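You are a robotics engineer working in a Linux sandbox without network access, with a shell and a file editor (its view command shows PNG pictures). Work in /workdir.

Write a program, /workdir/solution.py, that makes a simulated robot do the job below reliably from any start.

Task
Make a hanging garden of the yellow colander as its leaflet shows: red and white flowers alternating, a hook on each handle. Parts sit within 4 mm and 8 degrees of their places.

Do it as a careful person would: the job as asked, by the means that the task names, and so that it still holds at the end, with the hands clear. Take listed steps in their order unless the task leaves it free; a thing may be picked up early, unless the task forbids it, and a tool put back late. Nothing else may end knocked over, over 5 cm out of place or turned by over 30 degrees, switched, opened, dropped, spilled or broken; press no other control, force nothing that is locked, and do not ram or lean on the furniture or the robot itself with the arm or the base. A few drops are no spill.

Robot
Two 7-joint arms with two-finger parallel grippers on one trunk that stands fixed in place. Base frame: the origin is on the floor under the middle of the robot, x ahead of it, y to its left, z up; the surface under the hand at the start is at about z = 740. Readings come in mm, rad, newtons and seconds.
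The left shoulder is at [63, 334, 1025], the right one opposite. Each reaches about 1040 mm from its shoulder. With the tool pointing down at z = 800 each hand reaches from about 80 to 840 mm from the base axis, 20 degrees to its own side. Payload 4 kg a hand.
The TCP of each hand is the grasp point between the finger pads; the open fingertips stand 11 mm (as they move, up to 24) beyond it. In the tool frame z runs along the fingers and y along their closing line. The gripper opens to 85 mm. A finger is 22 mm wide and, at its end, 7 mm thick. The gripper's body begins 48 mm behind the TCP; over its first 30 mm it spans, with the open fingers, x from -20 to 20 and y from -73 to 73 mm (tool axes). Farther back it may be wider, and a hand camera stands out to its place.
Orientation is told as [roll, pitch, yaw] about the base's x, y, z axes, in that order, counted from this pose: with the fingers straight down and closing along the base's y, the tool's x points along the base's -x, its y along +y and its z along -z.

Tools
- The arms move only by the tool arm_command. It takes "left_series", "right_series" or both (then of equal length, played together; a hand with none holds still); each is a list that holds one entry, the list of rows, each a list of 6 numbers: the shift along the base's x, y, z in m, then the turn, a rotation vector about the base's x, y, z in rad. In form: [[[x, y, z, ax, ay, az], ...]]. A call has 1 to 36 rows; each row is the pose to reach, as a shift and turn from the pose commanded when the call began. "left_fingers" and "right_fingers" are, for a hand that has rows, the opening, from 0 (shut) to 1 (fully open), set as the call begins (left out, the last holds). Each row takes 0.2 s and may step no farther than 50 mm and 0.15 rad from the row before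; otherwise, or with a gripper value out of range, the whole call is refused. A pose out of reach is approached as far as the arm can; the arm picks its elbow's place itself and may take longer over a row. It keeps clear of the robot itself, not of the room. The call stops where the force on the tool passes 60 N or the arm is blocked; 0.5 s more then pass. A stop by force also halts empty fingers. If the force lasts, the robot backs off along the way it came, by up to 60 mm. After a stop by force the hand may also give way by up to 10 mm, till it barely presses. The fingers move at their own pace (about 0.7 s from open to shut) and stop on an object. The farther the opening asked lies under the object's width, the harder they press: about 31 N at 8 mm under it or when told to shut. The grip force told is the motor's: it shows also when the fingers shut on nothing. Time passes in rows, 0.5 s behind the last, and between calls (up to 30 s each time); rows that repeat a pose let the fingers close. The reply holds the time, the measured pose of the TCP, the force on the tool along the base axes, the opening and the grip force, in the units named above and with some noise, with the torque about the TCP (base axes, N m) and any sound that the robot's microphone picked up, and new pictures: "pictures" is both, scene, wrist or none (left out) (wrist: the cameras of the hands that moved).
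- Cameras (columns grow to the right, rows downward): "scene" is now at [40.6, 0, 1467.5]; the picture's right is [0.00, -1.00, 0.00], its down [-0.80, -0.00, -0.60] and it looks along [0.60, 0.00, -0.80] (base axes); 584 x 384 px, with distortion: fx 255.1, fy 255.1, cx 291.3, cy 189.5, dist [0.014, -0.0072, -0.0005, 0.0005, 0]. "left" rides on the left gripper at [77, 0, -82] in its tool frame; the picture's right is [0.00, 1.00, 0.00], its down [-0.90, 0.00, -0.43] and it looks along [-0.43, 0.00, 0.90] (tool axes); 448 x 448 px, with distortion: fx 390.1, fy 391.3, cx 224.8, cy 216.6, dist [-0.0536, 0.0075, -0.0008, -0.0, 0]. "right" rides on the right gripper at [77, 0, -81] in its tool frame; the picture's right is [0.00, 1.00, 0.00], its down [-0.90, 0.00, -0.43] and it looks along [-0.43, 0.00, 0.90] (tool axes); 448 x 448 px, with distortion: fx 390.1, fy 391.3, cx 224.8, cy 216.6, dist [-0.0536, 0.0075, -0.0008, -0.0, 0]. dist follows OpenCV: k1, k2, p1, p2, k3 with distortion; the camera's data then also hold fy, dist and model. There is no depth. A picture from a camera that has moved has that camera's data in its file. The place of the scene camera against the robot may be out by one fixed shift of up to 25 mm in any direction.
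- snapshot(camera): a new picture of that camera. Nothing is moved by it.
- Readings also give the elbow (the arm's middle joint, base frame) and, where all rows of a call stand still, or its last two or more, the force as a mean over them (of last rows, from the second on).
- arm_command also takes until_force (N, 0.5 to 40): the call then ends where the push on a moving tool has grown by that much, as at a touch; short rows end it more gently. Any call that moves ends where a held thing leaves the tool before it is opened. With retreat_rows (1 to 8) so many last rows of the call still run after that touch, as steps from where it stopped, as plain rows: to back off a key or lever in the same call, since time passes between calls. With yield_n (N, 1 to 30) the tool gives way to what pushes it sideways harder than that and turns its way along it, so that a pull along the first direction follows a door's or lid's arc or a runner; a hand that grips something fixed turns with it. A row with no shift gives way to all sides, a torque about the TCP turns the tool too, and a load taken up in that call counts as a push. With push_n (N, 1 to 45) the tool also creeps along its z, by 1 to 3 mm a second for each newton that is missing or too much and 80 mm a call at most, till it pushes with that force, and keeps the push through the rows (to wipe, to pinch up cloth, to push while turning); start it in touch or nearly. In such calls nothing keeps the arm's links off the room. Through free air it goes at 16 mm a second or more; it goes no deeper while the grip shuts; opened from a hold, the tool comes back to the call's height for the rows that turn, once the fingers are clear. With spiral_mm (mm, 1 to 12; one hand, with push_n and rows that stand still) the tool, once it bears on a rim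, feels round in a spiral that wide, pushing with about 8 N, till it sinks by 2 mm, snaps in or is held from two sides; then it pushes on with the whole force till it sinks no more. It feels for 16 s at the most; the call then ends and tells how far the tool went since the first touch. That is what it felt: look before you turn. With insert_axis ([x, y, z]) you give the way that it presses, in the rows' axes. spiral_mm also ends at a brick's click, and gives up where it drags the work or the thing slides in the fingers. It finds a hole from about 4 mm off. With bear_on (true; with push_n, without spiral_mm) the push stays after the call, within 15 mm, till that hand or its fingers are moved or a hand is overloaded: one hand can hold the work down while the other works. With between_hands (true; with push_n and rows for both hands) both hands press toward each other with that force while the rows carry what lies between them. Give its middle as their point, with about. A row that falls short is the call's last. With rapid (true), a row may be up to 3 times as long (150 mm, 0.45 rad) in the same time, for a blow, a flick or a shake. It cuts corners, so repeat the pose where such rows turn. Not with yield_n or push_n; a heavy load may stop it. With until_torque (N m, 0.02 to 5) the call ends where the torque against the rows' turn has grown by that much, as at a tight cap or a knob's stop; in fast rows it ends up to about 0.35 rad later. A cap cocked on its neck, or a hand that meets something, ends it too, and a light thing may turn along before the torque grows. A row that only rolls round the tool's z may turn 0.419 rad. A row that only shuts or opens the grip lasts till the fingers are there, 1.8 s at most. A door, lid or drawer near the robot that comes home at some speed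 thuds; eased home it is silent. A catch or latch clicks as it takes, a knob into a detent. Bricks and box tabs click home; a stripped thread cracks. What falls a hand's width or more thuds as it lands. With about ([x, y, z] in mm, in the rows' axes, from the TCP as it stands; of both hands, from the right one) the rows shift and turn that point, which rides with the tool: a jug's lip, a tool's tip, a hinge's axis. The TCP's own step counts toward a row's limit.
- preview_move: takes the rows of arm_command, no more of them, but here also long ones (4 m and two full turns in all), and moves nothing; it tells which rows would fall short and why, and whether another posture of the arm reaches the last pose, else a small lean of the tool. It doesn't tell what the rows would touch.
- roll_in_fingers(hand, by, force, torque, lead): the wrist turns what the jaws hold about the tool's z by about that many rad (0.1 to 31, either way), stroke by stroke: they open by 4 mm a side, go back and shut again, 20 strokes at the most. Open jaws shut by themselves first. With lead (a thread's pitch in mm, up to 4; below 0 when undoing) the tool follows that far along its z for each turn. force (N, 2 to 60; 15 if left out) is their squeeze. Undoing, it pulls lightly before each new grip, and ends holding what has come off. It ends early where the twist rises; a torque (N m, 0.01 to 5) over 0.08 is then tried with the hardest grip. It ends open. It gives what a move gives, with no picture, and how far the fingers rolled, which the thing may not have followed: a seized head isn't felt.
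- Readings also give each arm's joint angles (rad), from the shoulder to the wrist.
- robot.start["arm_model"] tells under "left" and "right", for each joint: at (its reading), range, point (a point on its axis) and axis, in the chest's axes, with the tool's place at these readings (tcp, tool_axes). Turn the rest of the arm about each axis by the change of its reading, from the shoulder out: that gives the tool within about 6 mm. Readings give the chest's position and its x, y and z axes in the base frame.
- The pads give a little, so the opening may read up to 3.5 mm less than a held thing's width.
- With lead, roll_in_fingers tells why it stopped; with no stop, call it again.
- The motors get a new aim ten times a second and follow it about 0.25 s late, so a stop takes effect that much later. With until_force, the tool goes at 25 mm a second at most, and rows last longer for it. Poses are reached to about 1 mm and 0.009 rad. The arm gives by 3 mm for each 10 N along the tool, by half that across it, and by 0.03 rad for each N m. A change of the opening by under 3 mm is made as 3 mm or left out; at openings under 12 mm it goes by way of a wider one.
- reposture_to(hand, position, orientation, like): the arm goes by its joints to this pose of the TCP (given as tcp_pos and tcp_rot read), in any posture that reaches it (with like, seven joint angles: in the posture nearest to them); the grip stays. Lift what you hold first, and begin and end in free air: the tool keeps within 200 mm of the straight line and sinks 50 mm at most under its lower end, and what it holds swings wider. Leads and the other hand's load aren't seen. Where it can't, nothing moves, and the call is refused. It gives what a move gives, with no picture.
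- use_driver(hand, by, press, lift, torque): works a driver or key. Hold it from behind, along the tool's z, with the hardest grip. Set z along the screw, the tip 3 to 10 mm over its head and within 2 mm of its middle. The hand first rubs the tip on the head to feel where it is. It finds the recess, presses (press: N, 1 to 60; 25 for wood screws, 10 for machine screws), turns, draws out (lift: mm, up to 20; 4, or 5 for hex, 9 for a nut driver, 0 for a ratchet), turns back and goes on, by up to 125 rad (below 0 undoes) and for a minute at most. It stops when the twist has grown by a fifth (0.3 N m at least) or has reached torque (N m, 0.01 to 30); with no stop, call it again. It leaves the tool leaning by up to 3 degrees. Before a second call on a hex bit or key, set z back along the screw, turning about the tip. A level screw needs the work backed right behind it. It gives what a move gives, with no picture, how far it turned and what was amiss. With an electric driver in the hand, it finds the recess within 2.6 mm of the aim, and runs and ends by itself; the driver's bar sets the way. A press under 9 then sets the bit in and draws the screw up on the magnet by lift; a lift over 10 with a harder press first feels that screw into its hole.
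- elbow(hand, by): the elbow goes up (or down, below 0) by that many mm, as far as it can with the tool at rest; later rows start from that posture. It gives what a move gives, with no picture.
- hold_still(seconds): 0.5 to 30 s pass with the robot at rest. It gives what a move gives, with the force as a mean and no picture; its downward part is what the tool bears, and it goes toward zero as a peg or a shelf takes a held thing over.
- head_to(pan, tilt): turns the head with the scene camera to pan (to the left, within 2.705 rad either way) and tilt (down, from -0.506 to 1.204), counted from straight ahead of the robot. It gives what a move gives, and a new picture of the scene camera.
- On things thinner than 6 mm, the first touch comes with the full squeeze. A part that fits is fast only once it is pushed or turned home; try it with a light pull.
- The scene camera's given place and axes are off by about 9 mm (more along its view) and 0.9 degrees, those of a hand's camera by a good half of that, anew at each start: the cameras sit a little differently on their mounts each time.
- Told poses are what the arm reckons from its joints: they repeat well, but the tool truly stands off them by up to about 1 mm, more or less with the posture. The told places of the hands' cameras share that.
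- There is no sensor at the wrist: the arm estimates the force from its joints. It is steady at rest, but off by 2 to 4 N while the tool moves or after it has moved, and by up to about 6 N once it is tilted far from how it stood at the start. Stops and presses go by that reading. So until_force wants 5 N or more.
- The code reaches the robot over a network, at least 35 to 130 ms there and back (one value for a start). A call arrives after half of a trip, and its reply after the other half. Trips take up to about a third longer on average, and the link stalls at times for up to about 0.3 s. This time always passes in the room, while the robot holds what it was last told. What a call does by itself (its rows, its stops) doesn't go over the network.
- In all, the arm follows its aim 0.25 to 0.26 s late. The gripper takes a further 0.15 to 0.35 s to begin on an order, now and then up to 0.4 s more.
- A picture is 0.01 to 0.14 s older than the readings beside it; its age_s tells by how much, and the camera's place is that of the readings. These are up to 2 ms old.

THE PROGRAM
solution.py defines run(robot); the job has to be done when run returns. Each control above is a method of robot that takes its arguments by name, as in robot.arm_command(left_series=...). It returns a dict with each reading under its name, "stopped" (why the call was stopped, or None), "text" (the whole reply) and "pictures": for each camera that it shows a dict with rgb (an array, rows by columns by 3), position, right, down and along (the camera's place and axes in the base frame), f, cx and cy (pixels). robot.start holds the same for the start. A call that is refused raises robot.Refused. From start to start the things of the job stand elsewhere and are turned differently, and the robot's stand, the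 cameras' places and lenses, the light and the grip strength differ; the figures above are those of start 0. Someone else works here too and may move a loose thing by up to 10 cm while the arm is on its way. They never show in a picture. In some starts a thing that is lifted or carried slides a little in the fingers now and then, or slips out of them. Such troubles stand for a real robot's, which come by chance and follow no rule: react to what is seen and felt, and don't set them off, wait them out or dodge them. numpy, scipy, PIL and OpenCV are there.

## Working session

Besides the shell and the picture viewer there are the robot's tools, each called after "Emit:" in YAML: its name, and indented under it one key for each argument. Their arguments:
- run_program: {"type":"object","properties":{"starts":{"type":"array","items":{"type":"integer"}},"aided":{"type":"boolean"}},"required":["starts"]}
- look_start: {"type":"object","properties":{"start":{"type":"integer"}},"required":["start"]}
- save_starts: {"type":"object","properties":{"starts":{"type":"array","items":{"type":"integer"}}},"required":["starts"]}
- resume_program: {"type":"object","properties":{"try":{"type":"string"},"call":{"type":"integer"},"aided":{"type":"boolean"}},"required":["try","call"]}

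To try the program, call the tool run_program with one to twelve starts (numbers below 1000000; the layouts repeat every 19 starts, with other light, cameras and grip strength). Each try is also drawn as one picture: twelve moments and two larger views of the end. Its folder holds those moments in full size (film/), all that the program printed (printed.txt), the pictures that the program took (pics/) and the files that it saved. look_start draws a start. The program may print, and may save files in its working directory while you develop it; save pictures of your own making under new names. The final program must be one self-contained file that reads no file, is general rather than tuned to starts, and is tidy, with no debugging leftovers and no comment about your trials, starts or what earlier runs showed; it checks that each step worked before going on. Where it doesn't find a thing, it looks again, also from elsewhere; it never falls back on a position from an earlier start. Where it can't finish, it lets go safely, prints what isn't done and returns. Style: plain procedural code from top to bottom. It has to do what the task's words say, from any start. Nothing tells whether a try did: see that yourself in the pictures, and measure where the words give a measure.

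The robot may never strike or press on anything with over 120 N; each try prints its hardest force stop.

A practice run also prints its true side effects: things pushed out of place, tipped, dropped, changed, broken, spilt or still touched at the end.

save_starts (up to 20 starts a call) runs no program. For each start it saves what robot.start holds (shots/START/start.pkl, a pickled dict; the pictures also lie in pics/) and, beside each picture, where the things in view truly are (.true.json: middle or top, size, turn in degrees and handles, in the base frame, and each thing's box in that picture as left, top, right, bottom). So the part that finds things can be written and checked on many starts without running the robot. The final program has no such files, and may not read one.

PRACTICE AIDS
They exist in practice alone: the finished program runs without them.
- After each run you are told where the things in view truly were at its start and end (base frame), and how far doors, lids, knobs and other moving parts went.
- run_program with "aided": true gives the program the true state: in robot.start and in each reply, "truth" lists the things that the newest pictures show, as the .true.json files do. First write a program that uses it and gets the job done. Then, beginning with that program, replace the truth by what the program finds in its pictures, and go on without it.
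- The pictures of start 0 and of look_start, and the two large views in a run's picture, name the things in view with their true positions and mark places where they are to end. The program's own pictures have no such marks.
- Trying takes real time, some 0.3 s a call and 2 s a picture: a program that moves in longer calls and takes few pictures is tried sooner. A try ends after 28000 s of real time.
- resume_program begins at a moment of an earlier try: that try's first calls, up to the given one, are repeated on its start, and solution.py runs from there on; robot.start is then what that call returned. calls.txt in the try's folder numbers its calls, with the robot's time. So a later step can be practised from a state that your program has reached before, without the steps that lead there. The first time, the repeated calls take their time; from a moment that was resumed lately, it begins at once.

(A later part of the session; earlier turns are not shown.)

```bash
cd /workdir; cat dev/e_plan.py
```

```text
# ---------------------------------------------------------------- what stands where

# Views that cover the table, each as hand, x, y, heading and lean.
SURVEY = [("right", 440, -580, -1.5, 0.85), ("right", 780, -560, -0.9, 0.85), ("right", 780, -340, 0, 0.55),
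          ("right", 760, -70, 0, 0.5), ("right", 430, -70, 0, 0.44), ("right", 430, -330, 0, 0.44),
          ("left", 470, 150, 0, 0.44), ("left", 780, 170, 0, 0.5), ("left", 780, 470, 0, 0.55), ("left", 470, 480, 0, 0.44)]
CORNERS = [("right", 640, -250, 0.7, 0.44), ("right", 300, -200, 1.2, 0.3), ("left", 640, 300, -0.7, 0.44),
           ("left", 300, 200, -1.2, 0.3)]


def column(at, radius, height, lid=True):
    count = max(8, int(radius * 0.8))
    return at + np.vstack([ring(radius, z, count=count) for z in np.linspace(0, height, int(height / 13) + 2)]
                          + [ring(min(radius / 2, 26), height, count=12)] * lid)


def surface(thing):
    if PARTS[thing.kind].fallen:
        return thing.at + PARTS[thing.kind].fallen.body @ turn(thing.yaw).T
    if thing.kind == "block":
        return standing(np.vstack([rectangle(65, 18, 24)[:, ::2], rectangle(45, 3, 57)[:, ::2]]).reshape(-1, 3),
                        np.array([(*thing.at[:2], thing.yaw)]), thing.at[2])[0]
    if thing.kind in ("disc", "stopper"):
        return np.vstack([column(thing.at, PARTS[thing.kind].radius, 10),
                          column(thing.at, PARTS[thing.kind].jaws[0] / 2, PARTS[thing.kind].height)])
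    return column(thing.at, PARTS[thing.kind].radius, PARTS[thing.kind].height)


def seat_of(kind, hole=None):
    return job.at + (0 if hole is None else turn(job.yaw + job.skew) @ HOLES[hole]) + PARTS[kind].seat * UP


def colander_surface():
    wall = [ring(radius, z, count=70) for radius, z in ((72, 51), (89, 69), (102, 89), (111, 108), (117, 130))]
    handles = np.vstack([handle_edges()[:, ::5].reshape(-1, 3) * (1, 1, share) for share in (0.3, 0.55, 0.8, 1.03)])
    return job.at + np.vstack(wall + [column(0, 121, 131, False), handles @ turn(job.yaw).T])


def planted(kinds, hole=-1):
    return [column(seat_of(kind, k), PARTS[kind].radius, PARTS[kind].height) for kind, k in job.done if k != hole and kind in kinds]


def obstacles(without=None, hole=-1):
    """Points on all that is known to stand about, but for one loose thing or what is planted in one hole."""
    return np.vstack([job.leaflet, colander_surface()] + planted(("cup", "pot", "red", "white", "stopper"), hole)
                     + [surface(thing) for thing in job.loose if thing is not without])


def note_things(cam, sought=None):
    """Enter the upright things of a picture, and fallen ones of a part that is sought, as loose things. Returns them."""
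    def beside_colander(kinds):
        return [thing for kind in kinds for thing in find_things(kind, cam, rig.table) if apart(thing.at, job.at) > 95
                and apart(unproject(cam, project(cam, surface(thing).mean(0)), rig.table + 140)[0], job.at) > 105]

    found = beside_colander(NEEDED)
    found += [thing for thing in beside_colander([kind for kind, shape in PARTS.items() if shape.fallen and shape.part == sought])
              if all(apart(thing.at, other.at) > 36 for other in found)]
    for thing in sorted(found, key=lambda thing: thing.score - PARTS[thing.kind].least):
        job.loose = [old for old in job.loose if apart(old.at, thing.at) > 36 + 40 * (old.kind == thing.kind in ("disc", "block"))]
        job.loose.append(thing)
    return [thing for thing in found if any(thing is other for other in job.loose)]


def loose(part):
    return [thing for thing in job.loose if PARTS[thing.kind].part == part]


def forget(thing):
    job.loose = [other for other in job.loose if other is not thing]


def silhouettes(cam, clouds):
    """The part of a picture that the open fingers and some known things take up."""
    known = np.zeros(cam.bright.shape, np.uint8)
    known[260:, :95] = known[260:, 353:] = 1
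    for points in clouds:
        cv2.fillConvexPoly(known, cv2.convexHull(project(cam, points).astype(np.int32)), 1)
    return cv2.dilate(known, np.ones((17, 17))) > 0


def find_clutter(cams):
    """Points that some picture shows as coloured but unknown, and that none shows as bare table."""
    cells = lattice(np.arange(250, 1000, 14), np.arange(-800, 800, 14), rig.table + np.array([30, 60, 90, 120]))
    coloured_in, bare_in = np.zeros((2, len(cells)))
    for cam in cams:
        tinted = np.abs(cam.tint).max(2) > 0.2
        unknown = ~silhouettes(cam, [job.leaflet, colander_surface()] + [surface(thing) for thing in job.loose])
        pixels = project(cam, cells)
        coloured_in += sample(unknown & ndimage.binary_opening(tinted, iterations=2), pixels)
        bare_in += sample(unknown & ~ndimage.binary_dilation(tinted, iterations=3), pixels)
    return cells[(coloured_in > 0.5) & (bare_in < 0.5)]


def find_wall(cams):
    """Where the table ends at the lighter wall on the right."""
    across, steps = np.arange(-440, -960, -3), 0
    for cam in cams:
        pixels = project(cam, lattice(np.arange(300, 800, 10), across, [rig.table])).reshape(-1, len(across), 2)
        shade, inside = np.log(sample(cam.bright, pixels) + 1), (np.abs(pixels - 224) < 220).all(2)
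        steps += (np.clip(shade[:, 6:] - shade[:, :-6], -0.4, 0.4) * (inside[:, 6:] & inside[:, :-6])).mean(0)
    return across[steps.argmax() + 3] if steps.max() > 0.3 else rig.wall


def survey(hand, x, y, heading, lean, sought=None):
    take_turn(hand)
    if rig.reading[hand + "_opening"] < 60:
        set_fingers(hand, 85)
    cam = view(hand, np.array([x, y, rig.table]), 520, heading - outward(hand, (x, y)), lean)
    note_things(cam, sought)
    return cam


def missing(part):
    return len(loose(part)) + sum(kind == part for kind, _ in job.done) < NEEDED[part]


def look_for(part, near):
    """Look round a point and then over the table, till as many of a part are known as are still needed."""
    hand = min(SHOULDER, key=lambda hand: apart(SHOULDER[hand], near) - 150 * (hand in rig.out))
    x, y = np.clip(near[:2], (380, rig.wall + 150), (780, 500))
    for stop in [(hand, x, y, outward(hand, (x, y)), LOOK_DOWN)] + sorted(SURVEY + CORNERS, key=lambda stop: apart(stop[1:], near)):
        if missing(part):
            survey(*stop, part)
            log('  looked', stop, [(t.kind, t.at[:2], t.score) for t in loose(part)])  #DEV


def mark_colours(cam, part):
    """Mark each pixel as speaking for a fallen part, against it, or neither where it shows something known."""
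    flower = part in ("red", "white")
    alike = ("red", "white") if flower else (part,)
    marks = (cam.tint[..., 0] > 0.45) & (cam.tint[..., 1] < 0.05) if part == "pot" else coloured(cam, part)
    if part in ("cup", "white"):
        marks &= cam.bright > 1.3 * np.median(cam.bright)
    if flower:
        marks |= leafy(cam) | ((cam.bright < 0.65 * np.median(cam.bright)) & (np.abs(cam.tint - (0.15, -0.1)) < 0.15).all(2))
    known = silhouettes(cam, planted(alike) + [surface(thing) for kind in alike for thing in loose(kind)])
    hidden = silhouettes(cam, planted(("red", "white")))
    cam.marks = np.where(marks, 1.0 - known, 0.4 * hidden - 0.7)
    return cam


def colour_agreement(cam, bodies, slack):
    """For each body, the sum of the marks that it covers in a picture."""
    pixels = project(cam, bodies)
    spread = pixels - pixels.mean(-2, keepdims=True)
    area = np.sqrt(np.linalg.det(spread.swapaxes(-1, -2) @ spread)) / pixels.shape[-2]
    return area * sample(cv2.GaussianBlur(cam.marks, (0, 0), slack), pixels).mean(-1)


def fit_stray(part, cams):
    """The part that some marked pictures show in or on the colander, or None. It may be sunk in a hole of the disc."""
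    body, floor = body_of(part) - PARTS[part].height / 2 * UP, rig.table + (130.5 if ("disc", None) in job.done else 30)

    def bodies_at(p):
        return np.maximum(posed(body[::3], p[:, :3], np.c_[p[:, 3:], np.zeros(len(p))]), (-np.inf, -np.inf, floor))

    places = lattice(np.arange(-128, 129, 8), np.arange(-128, 129, 8), np.arange(4, 100, 8)) + (*job.at[:2], floor)
    place = places[sum(colour_agreement(cam, places[:, None] + lattice(*[[-12, 0, 12]] * 3), 2) for cam in cams).argmax()]
    poses = lattice([-14, 0, 14], [-14, 0, 14], [-42, -28, -14, 0, 14], *[np.arange(-3, 3.1, 0.5)] * 2)
    poses = poses[np.hypot(*poses[:, 3:].T) < 3.2] + (*place, 0, 0)
    starts = poses[np.argsort(-sum(colour_agreement(cam, bodies_at(poses), 4) for cam in cams))[:24:3]]
    pose, score = max((fit_edges(cams, bodies_at, start, [3, 3, 3, 0.12, 0.12], 1.0, colour_agreement) for start in starts),
                      key=lambda fit: fit[1])
    axes = Rotation.from_rotvec([*pose[3:], 0]).as_matrix()
    new = np.mean([sample(cam.marks == 1, project(cam, bodies_at(pose[None]))) for cam in cams])
    log('  stray', part, pose[:3] - job.at, np.degrees(np.arccos(axes[2, 2])), np.degrees(bearing(axes[:, 2])), score, new, true(part, pose[:3] - PARTS[part].height / 2 * UP, True))  #DEV
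    body = body @ axes.T + pose[:3]
    way_out = axes[:, 2] * np.sign(axes[2, 2]) if body[:, 2].min() < floor - 20 and abs(axes[2, 2]) > 0.8 else UP
    return SimpleNamespace(part=part, body=body, floor=floor, way_out=way_out) if new > 0.25 else None


def find_stray(part):
    """Look at the colander from all round for a part that has fallen in or on it."""
    hand = min(SHOULDER, key=lambda hand: apart(SHOULDER[hand], job.at))
    take_turn(hand)
    set_fingers(hand, 85)
    return fit_stray(part, [mark_colours(view(hand, job.at + 150 * UP, 340, spin, lean), part)
                            for spin, lean in ((0, 1.0), (0, LOOK_DOWN), (1.6, -0.1), (0, -0.1), (-1.6, -0.1))])


def take_stock():
    for across in (0.7 * job.at[1], 200.0, -100.0):
        target = np.array([880.0, across, rig.table + 110])
        job.leaflet = find_leaflet(view("left", target, 560, -outward("left", target), 0.9))
        if job.leaflet is not None:
            break
    else:
        raise RuntimeError("the leaflet was not found")
    cams = [survey(*stop) for stop in SURVEY]
    job.clutter, rig.wall = find_clutter(cams), find_wall(cams)
    log('stock', rig.wall, [(t.kind, t.at[:2].round()) for t in job.loose], len(job.clutter))  #DEV


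# ---------------------------------------------------------------- choosing how to hold the hand

AROUND = np.arange(0, 2 * np.pi, np.pi / 18)


def fingertip(opening):
    """How far the fingertips stand beyond the TCP."""
    return np.sqrt(57 ** 2 - (opening / 2 - 5) ** 2) - 31.9


def hand_boxes(opening):
    """The hand as boxes in the tool's frame: from and to along x, half the width, from and to along z."""
    tip, half = fingertip(opening), opening / 2
    return np.array([(-11, 11, half + 7, tip - 6, tip), (-11, 11, half + 13, tip - 42, tip - 6),
                     (-16, 16, half + 32, tip - 75, tip - 42), (-20, 20, 73, -100, -48), (-54, 66, 38, -160, -82),
                     (66, 100, 20, -120, -83), (40, 80, 50, -162, -128), (-50, 50, 50, -370, -160)], np.float32)


def gap_to_hand(points, opening):
    """The least room between the hand and some points in the tool's frame."""
    (x, y, z), boxes = points.astype(np.float32).T, hand_boxes(opening).T[..., None]
    return np.sqrt((np.maximum(np.maximum(boxes[0] - x, x - boxes[1]), 0) ** 2 + np.maximum(abs(y) - boxes[2], 0) ** 2
                    + np.maximum(np.maximum(boxes[3] - z, z - boxes[4]), 0) ** 2).min(initial=1e6))


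def clearance(points, hand, pos, heading, lean, opening):
    """The least room between the hand and the table or some points, at a pose and on the way up from it."""
    boxes, axes = hand_boxes(opening)[2:], tool_axes(heading, lean)
    room = 6 + pos[2] - rig.table + ((boxes[:, :2] * axes[2, 0]).min(1) + (boxes[:, 3:] * axes[2, 2]).min(1)).min()
    for lift in (0, 60, 120, 180):
        place = within_reach(hand, pos + lift * UP, heading, lean)
        if lift == 0 or apart(place, pos) > 1:
            room = min(room, gap_to_hand((points - place) @ axes, opening))
    return room


def best_attitude(hand, pose_at, attitudes, points, opening, lift):
    """Of some (heading, lean) pairs, the one with most room and fewest twists and failures: (merit, position, heading, lean)."""
    best = (-np.inf, None, None, None)
    middle = pose_at(*attitudes[0])
    points, clutter = (cloud[np.linalg.norm((cloud - middle)[:, :2], axis=1) < 260] for cloud in (points, job.clutter))
    for heading, lean in sorted(attitudes, key=lambda pair: abs(wrap(pair[0] - outward(hand, middle)))):
        pos, spin = pose_at(heading, lean), abs(wrap(heading - outward(hand, middle)))
        corners = pos + np.array([(100, 0, -83), (0, 75, -48), (0, -75, -48), (0, 0, 25)]) @ tool_axes(heading, lean).T
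        if (26 - 2 * spin > best[0] and spin < 2.7 and corners[:, 1].min() > rig.wall + 22
                and all(reaches(hand, place, heading, lean) for place in
                        (pos, pos + lift * UP, within_reach(hand, pos + 2.7 * lift * UP, heading, lean)))):
            room = clearance(points, hand, pos, heading, lean, opening)
            failures = sum(other == hand and apart(place, pos) < 45 and abs(wrap(h - heading)) < 0.45 and abs(t - lean) < 0.18
                           for other, place, h, t in job.failures)
            merit = (min(room, 18) + min(room, 6) * 4 - 24 - 2 * spin - 5 * failures
                     + min(clearance(clutter, hand, pos, heading, lean, opening), 20) * 0.4)
            best = max(best, (merit, pos, heading, lean), key=lambda choice: choice[0])
    return best


def grip_point(shape, foot, heading, lean):
    """Where the TCP goes to hold an upright thing whose foot is at a point."""
    beyond = (shape.grip - shape.low - 11 * np.sin(lean)) / np.cos(lean)
    return foot + shape.grip * UP + tool_axes(heading, lean)[:, 2] * (beyond - fingertip(shape.jaws[0]))


def plan_transfer(thing, seat=None, hole=-1):
    """The hand and attitude to take an upright thing with, and the heading to bring it to its seat with."""
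    shape, plans = PARTS[thing.kind], []
    here, there = obstacles(thing), obstacles(thing, hole)
    for hand in sorted(SHOULDER, key=lambda hand: apart(SHOULDER[hand], thing.at) - 150 * (hand in rig.out)):
        for lean in (0.3, 0.15, 0.45, 0.0, 0.6, 0.72, 0.85):
            take = put = best_attitude(hand, lambda h, t: grip_point(shape, thing.at, h, t), [(h, lean) for h in AROUND],
                                       there if thing.at[2] > rig.table + 20 else here, shape.jaws[1], 90)
            if take[1] is not None and seat is not None:
                headings = take[2] - thing.yaw + job.yaw + AROUND[::6] if thing.kind == "disc" else AROUND
                put = best_attitude(hand, lambda h, t: grip_point(shape, seat, h, t), [(h, lean) for h in headings],
                                    there, shape.jaws[0] + 12, 90)
            if put[1] is not None:
                plans.append(SimpleNamespace(merit=take[0] + put[0] - 8 * abs(lean - 0.25), take_merit=take[0], hand=hand,
                                             heading=take[2], lean=lean, put_heading=put[2], put_lean=lean))
                if plans[-1].merit > 47:
                    break
        if plans and max(plan.merit for plan in plans) > 35:
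            break
    return max(plans, key=lambda plan: plan.merit, default=None)


def plan_righting(thing):
    """The hand and attitude to take a fallen thing with, and the lean that rights it, or only keeps it as it lies."""
    shape, points, plans = PARTS[thing.kind], obstacles(thing), []
    for hand, side, lean in [(hand, side, lean) for hand in SHOULDER for side in (1, -1) for lean in np.arange(-0.45, 0.96, 0.1)]:
        headings = AROUND[::3] if shape.fallen.tilt > 3 else [thing.yaw + np.pi * (side < 0)]
        take = best_attitude(hand, lambda h, t: grip_point(shape, thing.at, h, t), [(h, lean) for h in headings],
                             points, shape.jaws[1], 90)
        righted = lean + side * (1.45 if shape.fallen.tilt > 3 else min(shape.fallen.tilt, 1.7))
        if take[1] is not None:
            fits = -0.5 < righted < 1.5
            plans.append(SimpleNamespace(merit=take[0] - 6 * abs(lean - 0.1) - (6 * abs(righted - 0.5) if fits else 20),
                                         take_merit=take[0], hand=hand, heading=take[2], lean=lean,
                                         put_lean=righted if fits else lean))
    return max(plans, key=lambda plan: plan.merit, default=None)


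def plan_take(thing, seat=None, hole=-1):
    return plan_righting(thing) if PARTS[thing.kind].fallen else plan_transfer(thing, seat, hole)


def plan_fetch(body):
    """The hand, attitude and opening to take a thing by its middle, whichever way it lies."""
    middle, points, plans = (body.min(0) + body.max(0)) / 2, obstacles(), []
    for hand, opening, lean in [(hand, opening, lean) for hand in SHOULDER for opening in (62, 72, 85) for lean in np.arange(0, 1.21, 0.2)]:
        attitudes = [(h, lean) for h in AROUND if np.abs((body - middle) @ level(h + np.pi / 2)).max() < opening / 2 - 5]
        if attitudes:
            merit, *pose = best_attitude(hand, lambda h, t: middle - 8 * tool_axes(h, t)[:, 2], attitudes, points, opening, 60)
            plans += [SimpleNamespace(merit=merit - 0.4 * opening - 6 * lean, hand=hand, pose=pose, opening=opening)] * int(merit > -25)
    return max(plans, key=lambda plan: plan.merit, default=None)


def free_spot(hand, radius, height, lean, least_spin):
    """A bare place for a load, and how to hold the hand there with the TCP at a height: (position, heading)."""
    spots, points = lattice(np.arange(360, 700, 30), np.arange(max(rig.wall + 150, -500), 480, 30), [rig.table]), obstacles()
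    room = cKDTree(np.vstack([points, job.clutter])[:, :2]).query(spots[:, :2])[0] - radius
    room[np.linalg.norm(spots - job.at, axis=1) < 130] = -200
    merits = (np.minimum(room, 80) - 0.04 * np.linalg.norm((spots - tool_frame(hand)[0])[:, :2], axis=1)
              - 0.3 * np.maximum(np.linalg.norm((spots - SHOULDER[hand])[:, :2], axis=1) - 620, 0))
    best = (-np.inf, None, None)
    for k in np.argsort(-merits)[:40:2]:
        if best[0] < merits[k] + 40 and room[k] > 8:
            attitudes = [(h, lean) for h in AROUND if abs(wrap(h - outward(hand, spots[k]))) >= least_spin]
            merit, pos, heading, _ = best_attitude(hand, lambda h, t: spots[k] + height * UP, attitudes, points, 75, 90)
            best = max(best, (merits[k] + 2 * merit, pos, heading), key=lambda choice: choice[0])
    return best[1:]


def cross(hand, pos, heading, lean, radius=0.0, hang=0.0):
    """Travel to above a point, just clear of all on the way. A load has a radius and hangs below the TCP."""
    take_turn(hand)
    way = np.linspace(tool_frame(hand)[0][:2], pos[:2], 30)
    points = obstacles()
    near = points[cKDTree(way).query(points[:, :2])[0] < max(95, radius + 50), 2]
    return travel(hand, pos, heading, lean, near.max(initial=rig.table + 130) + 35 + max(hang, 35))
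```

```bash
cd /workdir; cat dev/f_job.py dev/z_run.py
```

```text
# ---------------------------------------------------------------- following the colander

def garden_edges():
    """What is seen of the garden from above, in the frame of the disc."""
    kinds = [kind for kind, _ in job.done]
    curves = [RIM[:4]]
    for hole in range(6):
        filling = [kind for kind, k in job.done if k == hole]
        rims = PARTS["pot"].outline + PARTS["pot"].seat * UP if filling else ring(24.5, 130.5)[None]
        curves.append(rims[:1 if len(filling) > 1 else 2] + HOLES[hole])
    top = [kind for kind in ("disc", "cup", "stopper") if kind in kinds][-1]
    curves.append(PARTS[top].outline[top == "disc":][:2] + PARTS[top].seat * UP)
    return np.vstack(curves)


def follow_colander(cam, trust=0.5):
    """Update the colander's pose from a picture. Returns how far it was off, or None if it is not seen."""
    if ("disc", None) in job.done:
        curves, yaw = garden_edges(), job.yaw + job.skew
        shifts = lattice(np.arange(-112, 113, 4), np.arange(-112, 113, 4), [0])
        scores = agreement(cam, standing(curves[:, ::2], shifts + (*job.at[:2], yaw), rig.table), 2.5)
        start = shifts[np.argmax(scores * (1 + 0.3 * (np.abs(shifts).max(1) < 6)))] + (*job.at[:2], yaw)
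        place, score = fit_edges([cam], lambda p: standing(curves, p, rig.table), start, [1.5, 1.5, 0.02], 1.5)
        turned, trust = place[2] - yaw, trust * min(1.0, (score / 0.4) ** 2)
        log('  garden', place[:2] - job.at[:2], np.degrees(turned), score)  #DEV
        if score < (0.12 if apart(place, job.at) < 6 else 0.2):
            return None
    else:
        fit = fit_drain_holes([cam], rig.mount[cam.hand], np.array([*job.at, 0, 0, job.yaw]))
        log('  drain', fit and (fit[0] - job.at, np.degrees(wrap(fit[1] - job.yaw, np.pi / 3))))  #DEV
        if fit is None:
            return None
        place, turned, trust = fit[0], wrap(fit[1] - job.yaw, np.pi / 3), 1.6 * trust
    off = apart(place, job.at)
    share = 1.0 if off > 6 else trust
    job.at, job.yaw = job.at + share * np.append(place[:2] - job.at[:2], 0), job.yaw + share * turned
    return off


def refind_colander(hand):
    """Look for the colander from higher up, with an empty hand. Returns the picture."""
    for spin in (0.0, 0.8, -0.8, 1.6, -1.6):
        cam = view(hand, job.at + 100 * UP, 400, spin)
        off = follow_colander(cam)
        if off is not None and off < 6:
            return cam
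    raise RuntimeError("the colander was lost from sight")


# ---------------------------------------------------------------- taking a part and setting it down

SOFT = ("pad", "red", "white")


def nearest(things, point, limit):
    return min((thing for thing in things if apart(thing.at, point) < limit),
               key=lambda thing: apart(thing.at, point), default=None)


def pick(thing, plan):
    """Grip a loose thing and lift it. Returns it as a load, with its pose in the tool's frame, or None."""
    shape, hand, attitude = PARTS[thing.kind], plan.hand, (plan.heading, plan.lean)
    sight = (plan.heading, max(plan.lean, 0.15)) if shape.fallen else attitude
    width, opened, shut = shape.jaws
    take_turn(hand)
    set_fingers(hand, opened)
    high = grip_point(shape, thing.at, *attitude) + (190 if thing.kind == "disc" else 135 - shape.low) * UP
    if cross(hand, high, *sight) or move(hand, within_reach(hand, high, *sight), *sight):
        return None
    if thing.at[2] < rig.table + 5:
        found = note_things(snapshot(hand), shape.part if shape.fallen else None)
        forget(thing)
        seen = nearest([other for other in found if other.kind == thing.kind], thing.at, 10)
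        log('  seen', seen and (seen.at - thing.at, seen.score))  #DEV
        if seen is None or (shape.fallen and shape.fallen.tilt < 3 and abs(wrap(seen.yaw - thing.yaw)) > 0.15):
            return None
        thing = seen
        if clearance(obstacles(thing), hand, grip_point(shape, thing.at, *attitude), *attitude, opened) < 4 < plan.take_merit - 8:
            return None
    if move(hand, grip_point(shape, thing.at, *sight) + (shape.height - shape.low + 14) * UP, *sight, until_force=10):
        return None
    freedoms = ([shift((1.2, 0, 0)), shift((0, 1.2, 0))] + [shift(1.5 * UP)] * int(thing.at[2] > rig.table + 5)
                + [twist(0.03 * UP)] * (shape.period > 0))
    place, axes, score = fit_pose(snapshot(hand), shape.outline, thing.at, turn(thing.yaw), thing.at, freedoms, 1.0)
    log('  close', place - thing.at, score, true(shape.part, place))  #DEV
    forget(thing)
    if score < 0.6 * shape.least:
        return None
    goal = grip_point(shape, place, *attitude)
    move(hand, goal + (shape.height - shape.low + 6) * UP, *attitude)
    move(hand, goal, *attitude, step=10, until_force=8)
    if tool_frame(hand)[0][2] > goal[2] + (5 if shape.fallen else 3):
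        log('  STOPPED EARLY', tool_frame(hand)[0] - goal, rig.reading["stopped"])  #DEV
        return None
    held = set_fingers(hand, shut)
    log('  grip', held, rig.reading[hand + "_gripper_force"], tool_frame(hand)[0] - goal)  #DEV
    if not (shut - 3 if shape.part in SOFT else width - 7) < held < width + 6:
        set_fingers(hand, opened)
        return None
    pos, tool = tool_frame(hand)
    job.load = SimpleNamespace(kind=thing.kind, hand=hand, foot=(place - pos) @ tool * (1, 0, 1), axes=tool.T @ axes,
                               width=held, colour=shape.part in SOFT and between_fingers(shape.part, snapshot(hand)))
    move(hand, pos + 50 * UP, step=15, settle=0)
    return job.load


def between_fingers(part, cam):
    """How many pixels between the fingers have the colour of a soft part."""
    return (coloured(cam, "pad") if part == "pad" else leafy(cam))[200:, 160:290].sum()


def still_held(cam):
    """Whether the load is still in the fingers: a hard one keeps them apart, a soft one has to be seen."""
    load, part = job.load, PARTS[job.load.kind].part
    log('  held', between_fingers(part, cam), load.colour, true(part, tool_frame(load.hand)[0] + tool_frame(load.hand)[1] @ load.foot))  #DEV
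    if between_fingers(part, cam) < load.colour / 4 if part in SOFT else rig.reading[load.hand + "_opening"] < load.width - 4:
        log('  LOST', load.kind, rig.reading[load.hand + "_opening"])  #DEV
        job.load = None
    return job.load is not None


def let_go():
    """Open the fingers round the load, and lift the hand clear of it."""
    hand, shape = job.load.hand, PARTS[job.load.kind]
    job.load = None
    set_fingers(hand, max(shape.jaws[0], rig.reading[hand + "_opening"]) + (22 if shape.part in ("red", "white") else 12))
    rise(hand, tool_frame(hand)[0][2] + 80, step=20)


def lay_down(lean):
    """Put the load on a bare place of the table, with the hand at a lean. Returns that place."""
    load = job.load
    shape, hand = PARTS[load.kind], load.hand
    body = shape.fallen.body if shape.fallen else np.zeros((1, 3))
    height = -((load.foot + body @ load.axes.T) @ tool_axes(0, lean).T)[:, 2].min()
    wrong_way_round = bool(shape.fallen) and (tool_axes(0, lean) @ load.axes)[0, 0] < -0.7
    for _ in range(4):
        goal, heading = free_spot(hand, shape.radius, height, lean, 1.6 * wrong_way_round)
        log('  lay down', goal, heading, lean)  #DEV
        if goal is None:
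            break
        stopped = cross(hand, goal, heading, lean, shape.radius, 100)
        if not still_held(snapshot(hand)):
            return goal
        if not (stopped or move(hand, goal + 60 * UP, heading, lean, until_force=15)):
            move(hand, goal + 15 * UP, heading, lean, step=15)
            move(hand, goal - (1.5 if shape.part in SOFT else 6) * UP, heading, lean, step=6, until_force=7)
        log('  laid', tool_frame(hand)[0] - goal, rig.reading["stopped"])  #DEV
        if tool_frame(hand)[0][2] < goal[2] + 15:
            let_go()
            return goal
        job.failures.append((hand, goal, heading, lean))
    raise RuntimeError("there is no room to put the %s down" % shape.part)


def fetch(part, body):
    """Bring a part that lies anyhow, given as points on it, to a bare place. Returns where to look for it then."""
    plan = plan_fetch(body)
    log('FETCH', part, plan)  #DEV
    if plan is None:
        raise RuntimeError("a fallen %s is out of reach" % part)
    hand, (pos, *attitude) = plan.hand, plan.pose
    take_turn(hand)
    set_fingers(hand, plan.opening)
    if not (cross(hand, pos + 100 * UP, *attitude) or move(hand, pos + 60 * UP, *attitude, until_force=10)):
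        move(hand, pos, *attitude, step=8, until_force=8)
    log('  reached', tool_frame(hand)[0] - pos, rig.reading["stopped"])  #DEV
    width = np.ptp(body @ tool_axes(*attitude)[:, 1])
    if tool_frame(hand)[0][2] < pos[2] + 8 and set_fingers(hand, min(width - 5, 41) if part in SOFT else 0) > 10:
        tool = tool_axes(*attitude)
        log('  grip', rig.reading[hand + "_opening"], rig.reading[hand + "_gripper_force"])  #DEV
        job.load = SimpleNamespace(kind=part, hand=hand, foot=(body[:, 2].min() - pos[2]) * tool[2], axes=tool.T, width=14,
                                   colour=part in SOFT and between_fingers(part, snapshot(hand)))
        move(hand, pos + 60 * UP, step=12, settle=0)
        return lay_down(attitude[1])
    set_fingers(hand, plan.opening)
    job.failures.append((hand, pos, *attitude))
    return pos


def measure_disc(cam):
    """Correct how the disc is turned in the fingers, by its holes."""
    pos, tool = tool_frame(job.load.hand)
    foot = pos + tool @ job.load.foot
    _, axes, score = fit_pose(cam, PARTS["disc"].outline, foot, tool @ job.load.axes, foot,
                              [shift(vector) for vector in np.eye(3)] + [twist(0.035 * UP)], 1.5)
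    log('  disc in hand', _ - foot, np.degrees(wrap(bearing(axes[:, 0]) - bearing(tool @ job.load.axes[:, 0]))), score)  #DEV
    if score > 0.12:
        job.load.axes = tool.T @ axes


def set_in(heading, hole):
    """Carry the load to its seat, lower it till it bears and let go. False if it did not get there."""
    load = job.load
    shape, hand, sure = PARTS[load.kind], load.hand, False
    lean = np.arctan2(load.axes[0, 2], -load.axes[2, 2])
    entry = {"pad": 40, "cup": 72, "pot": 51, "red": 60, "white": 60}.get(load.kind, 20) * UP

    def aim():
        turned = heading + (load.kind == "disc") * wrap(job.yaw - bearing(tool_axes(heading, lean) @ load.axes[:, 0]), np.pi / 3)
        return seat_of(load.kind, hole) - tool_axes(turned, lean) @ load.foot, turned, lean

    for _ in range(6):
        stopped = cross(hand, *aim(), shape.radius, -(tool_axes(0, lean) @ load.foot)[2])
        cam = snapshot(hand)
        if not still_held(cam):
            return False
        off = None if stopped else follow_colander(cam)
        if off is None and not stopped and not sure:
            refind_colander(OTHER[hand])
            sure = True
        elif not stopped and (off is None or off < 6):
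            move_exactly(hand, aim()[0] + entry, *aim()[1:], step=20)
            cam = snapshot(hand)
            if not still_held(cam):
                return False
            if load.kind == "disc":
                measure_disc(cam)
            if (follow_colander(cam, 0.0) or 0) < 6:
                move_exactly(hand, aim()[0] + entry, *aim()[1:], settle=0)
                move(hand, aim()[0] - 1.5 * UP, *aim()[1:], step=8, until_force=8)
                log('  down', tool_frame(hand)[0] - aim()[0], rig.reading["stopped"], rig.reading[hand + "_contact_force"])  #DEV
                if tool_frame(hand)[0][2] < aim()[0][2] + (4 if load.kind == "stopper" else 11):
                    let_go()
                    return True
                rise(hand, aim()[0][2] + 90, step=12)
                break
    look_for(load.kind, lay_down(lean))
    return False


def at_seat(kind, hole, cam):
    """The thing that a picture shows at a seat, or None, with how many times the allowed error it is off."""
    shape, flower = PARTS[kind], kind in ("red", "white")
    seat = seat_of(kind, hole)
    rough = nearest(find_things(kind, cam, seat[2]), seat, 25)
    if flower and not rough:
        return None
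    freedoms = [shift((1.5, 0, 0)), shift((0, 1.5, 0))] + [shift(2 * UP)] * (shape.seat < 91 or kind == "disc") + [twist(0.03 * UP)] * (shape.period > 0)
    place, axes, score = fit_pose(cam, shape.outline, rough.at if rough else seat, turn(rough.yaw if rough else job.yaw), seat, freedoms, 1.2)
    skew = wrap(bearing(axes[:, 0]) - job.yaw, np.pi / 3) * (kind == "disc")
    error = max(apart(place, seat) / (7 if flower else 3), abs(place[2] - seat[2]) / 5, abs(skew) / 0.025)
    log('  seated', place - seat, np.degrees(skew), score, error, true(kind, seat))  #DEV
    if score < (0.85 if rough else 1.05) * shape.least:
        return None
    return SimpleNamespace(kind=kind, at=place, yaw=bearing(axes[:, 0]), score=score, error=error, skew=skew)


def view_seat(kind, hole, hand, spin=0.0):
    take_turn(hand)
    set_fingers(hand, 85)
    cam = view(hand, (seat_of(kind, hole) + job.at) / 2 + 60 * UP, 290, spin)
    follow_colander(cam)
    return cam


def check_seat(kind, hole, cam):
    """Look at a seat in a picture, and from above if that does not show the part well seated."""
    thing = at_seat(kind, hole, cam)
    for spin in (0.9, -0.4):
        if thing is None or thing.error > 1:
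            thing = at_seat(kind, hole, view_seat(kind, hole, cam.hand, spin))
    return thing


def clear_the_way(thing, seat, hole):
    """Set aside the loose part that most hinders taking a thing. False if that does not help."""
    def gain(other):
        everything = job.loose
        forget(other)
        plan = plan_take(thing, seat, hole)
        job.loose = everything
        return plan.take_merit if plan else -np.inf

    near = [(gain(other), other) for other in job.loose if 0 < apart(other.at, thing.at) < 190 and PARTS[other.kind].radius < 50]
    merit, blocker = max(near, key=lambda pair: pair[0], default=(0, None))
    plan = merit > 14 and plan_take(blocker)
    log('ASIDE', blocker, merit, plan)  #DEV
    if plan and pick(blocker, plan):
        look_for(PARTS[blocker.kind].part, lay_down(plan.put_lean))
    return bool(plan)


def put_in(part, hole=None, cam=None):
    """Bring one part to its seat, of which there may be a picture. A fallen one is stood up first, and one that sits badly is taken again."""
    near, corrections = job.at, 0
    for _ in range(18):
        seated = cam and check_seat(part, hole, cam)
        if seated and seated.error <= min(1 + 0.3 * corrections, 2):
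            job.done.append((part, hole))
            job.skew += seated.skew
            return
        if not seated:
            look_for(part, near)
            stray = find_stray(part) if missing(part) and PARTS[part].profile else None
            if stray is not None:
                near, cam = fetch(part, stray), None
                continue
        seat, corrections = seat_of(part, hole), corrections + bool(seated)
        plans = [(plan_take(thing, seat, hole), thing) for thing in ([seated] if seated else loose(part))]
        plan, thing = max((pair for pair in plans if pair[0]), default=(None, None),
                          key=lambda pair: pair[0].merit + 10 * (pair[0].hand in rig.out))
        fallen = [thing for thing in loose(part) if PARTS[thing.kind].fallen]
        if fallen and not seated and (plan is None or plan.take_merit < -5):
            forget(fallen[0])
            near, cam = fetch(part, surface(fallen[0])), None
            continue
        if plan is None:
            raise RuntimeError("no %s was found within reach" % part)
        log(thing.kind, hole, thing.at[:2], plan.hand, np.degrees([plan.heading, getattr(plan, 'put_heading', 0)]).round(), plan.lean, plan.put_lean, plan.take_merit, plan.merit, rig.reading["time_s"])  #DEV
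        near, cam = thing.at, None
        if not seated and plan.take_merit < 10 and clear_the_way(thing, seat, hole):
            continue
        if not pick(thing, plan):
            job.failures.append((plan.hand, thing.at, plan.heading, plan.lean))
            cam = seated and view_seat(part, hole, plan.hand)
        elif PARTS[thing.kind].fallen:
            near = lay_down(plan.put_lean)
        elif set_in(plan.put_heading, hole):
            cam = snapshot(plan.hand)
            if part != "disc":
                follow_colander(cam)
        else:
            job.failures.append((plan.hand, seat, plan.put_heading, plan.lean))
            cam = view_seat(part, hole, plan.hand)
    raise RuntimeError("the %s could not be put in" % part)


# ---------------------------------------------------------------- the job

def inspect():
    """Look the garden over, and put right what is no longer in its place."""
    cam = refind_colander("right")
    for kind, hole in [step for step in job.done if step[0] in ("red", "white", "stopper")]:
        thing = check_seat(kind, hole, cam)
        if thing is None or thing.error > 2:
            job.done.remove((kind, hole))
            put_in(kind, hole, view_seat(kind, hole, "right"))
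    for side in (0, 1):
        if not hook_hangs(side):
            job.hung.remove(side)
            hang_hook(side)


def build_garden():
    measure_colander()
    take_stock()
    holes = sorted(range(6), key=lambda hole: -apart(seat_of("pot", hole), SHOULDER["right"]))
    for kind in ("pad", "disc", "cup"):
        put_in(kind)
    for hole in holes:
        put_in("pot", hole)
    for hole in holes:
        put_in(("red", "white")[hole % 2], hole)
    put_in("stopper")
    for side in (0, 1):
        hang_hook(side)
    inspect()


def run(robot):
    rig.robot, rig.reading, rig.out = robot, robot.start, {"left", "right"}
    rig.table, rig.wall = 740.0, -520.0
    rig.ranges = {hand: np.array(robot.start["arm_model"][hand]["range"]) for hand in SHOULDER}
    rig.mount = {hand: np.zeros(6) for hand in SHOULDER}
    rig.grey = {hand: np.zeros(2) for hand in SHOULDER}
    job.loose, job.done, job.hung, job.failures = [], [], [], []
    job.skew, job.load, job.block = 0.0, None, None
    try:
        build_garden()
    except (RuntimeError, robot.Refused) as trouble:
        print("Stopped:", trouble)
        if job.load:
            with suppress(RuntimeError, robot.Refused):
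                lay_down(np.clip(tool_pose(job.load.hand)[2], 0.0, 0.9))
    park("left")
    park("right")
    placed = [kind for kind, _ in job.done] + ["hook"] * len(job.hung)
    missing = ["%d %s" % (count - placed.count(kind), kind) for kind, count in dict(NEEDED, block=0, hook=2).items()
               if placed.count(kind) < count]
    print("Not in place: " + ", ".join(missing) if missing else "The hanging garden is finished.")
```

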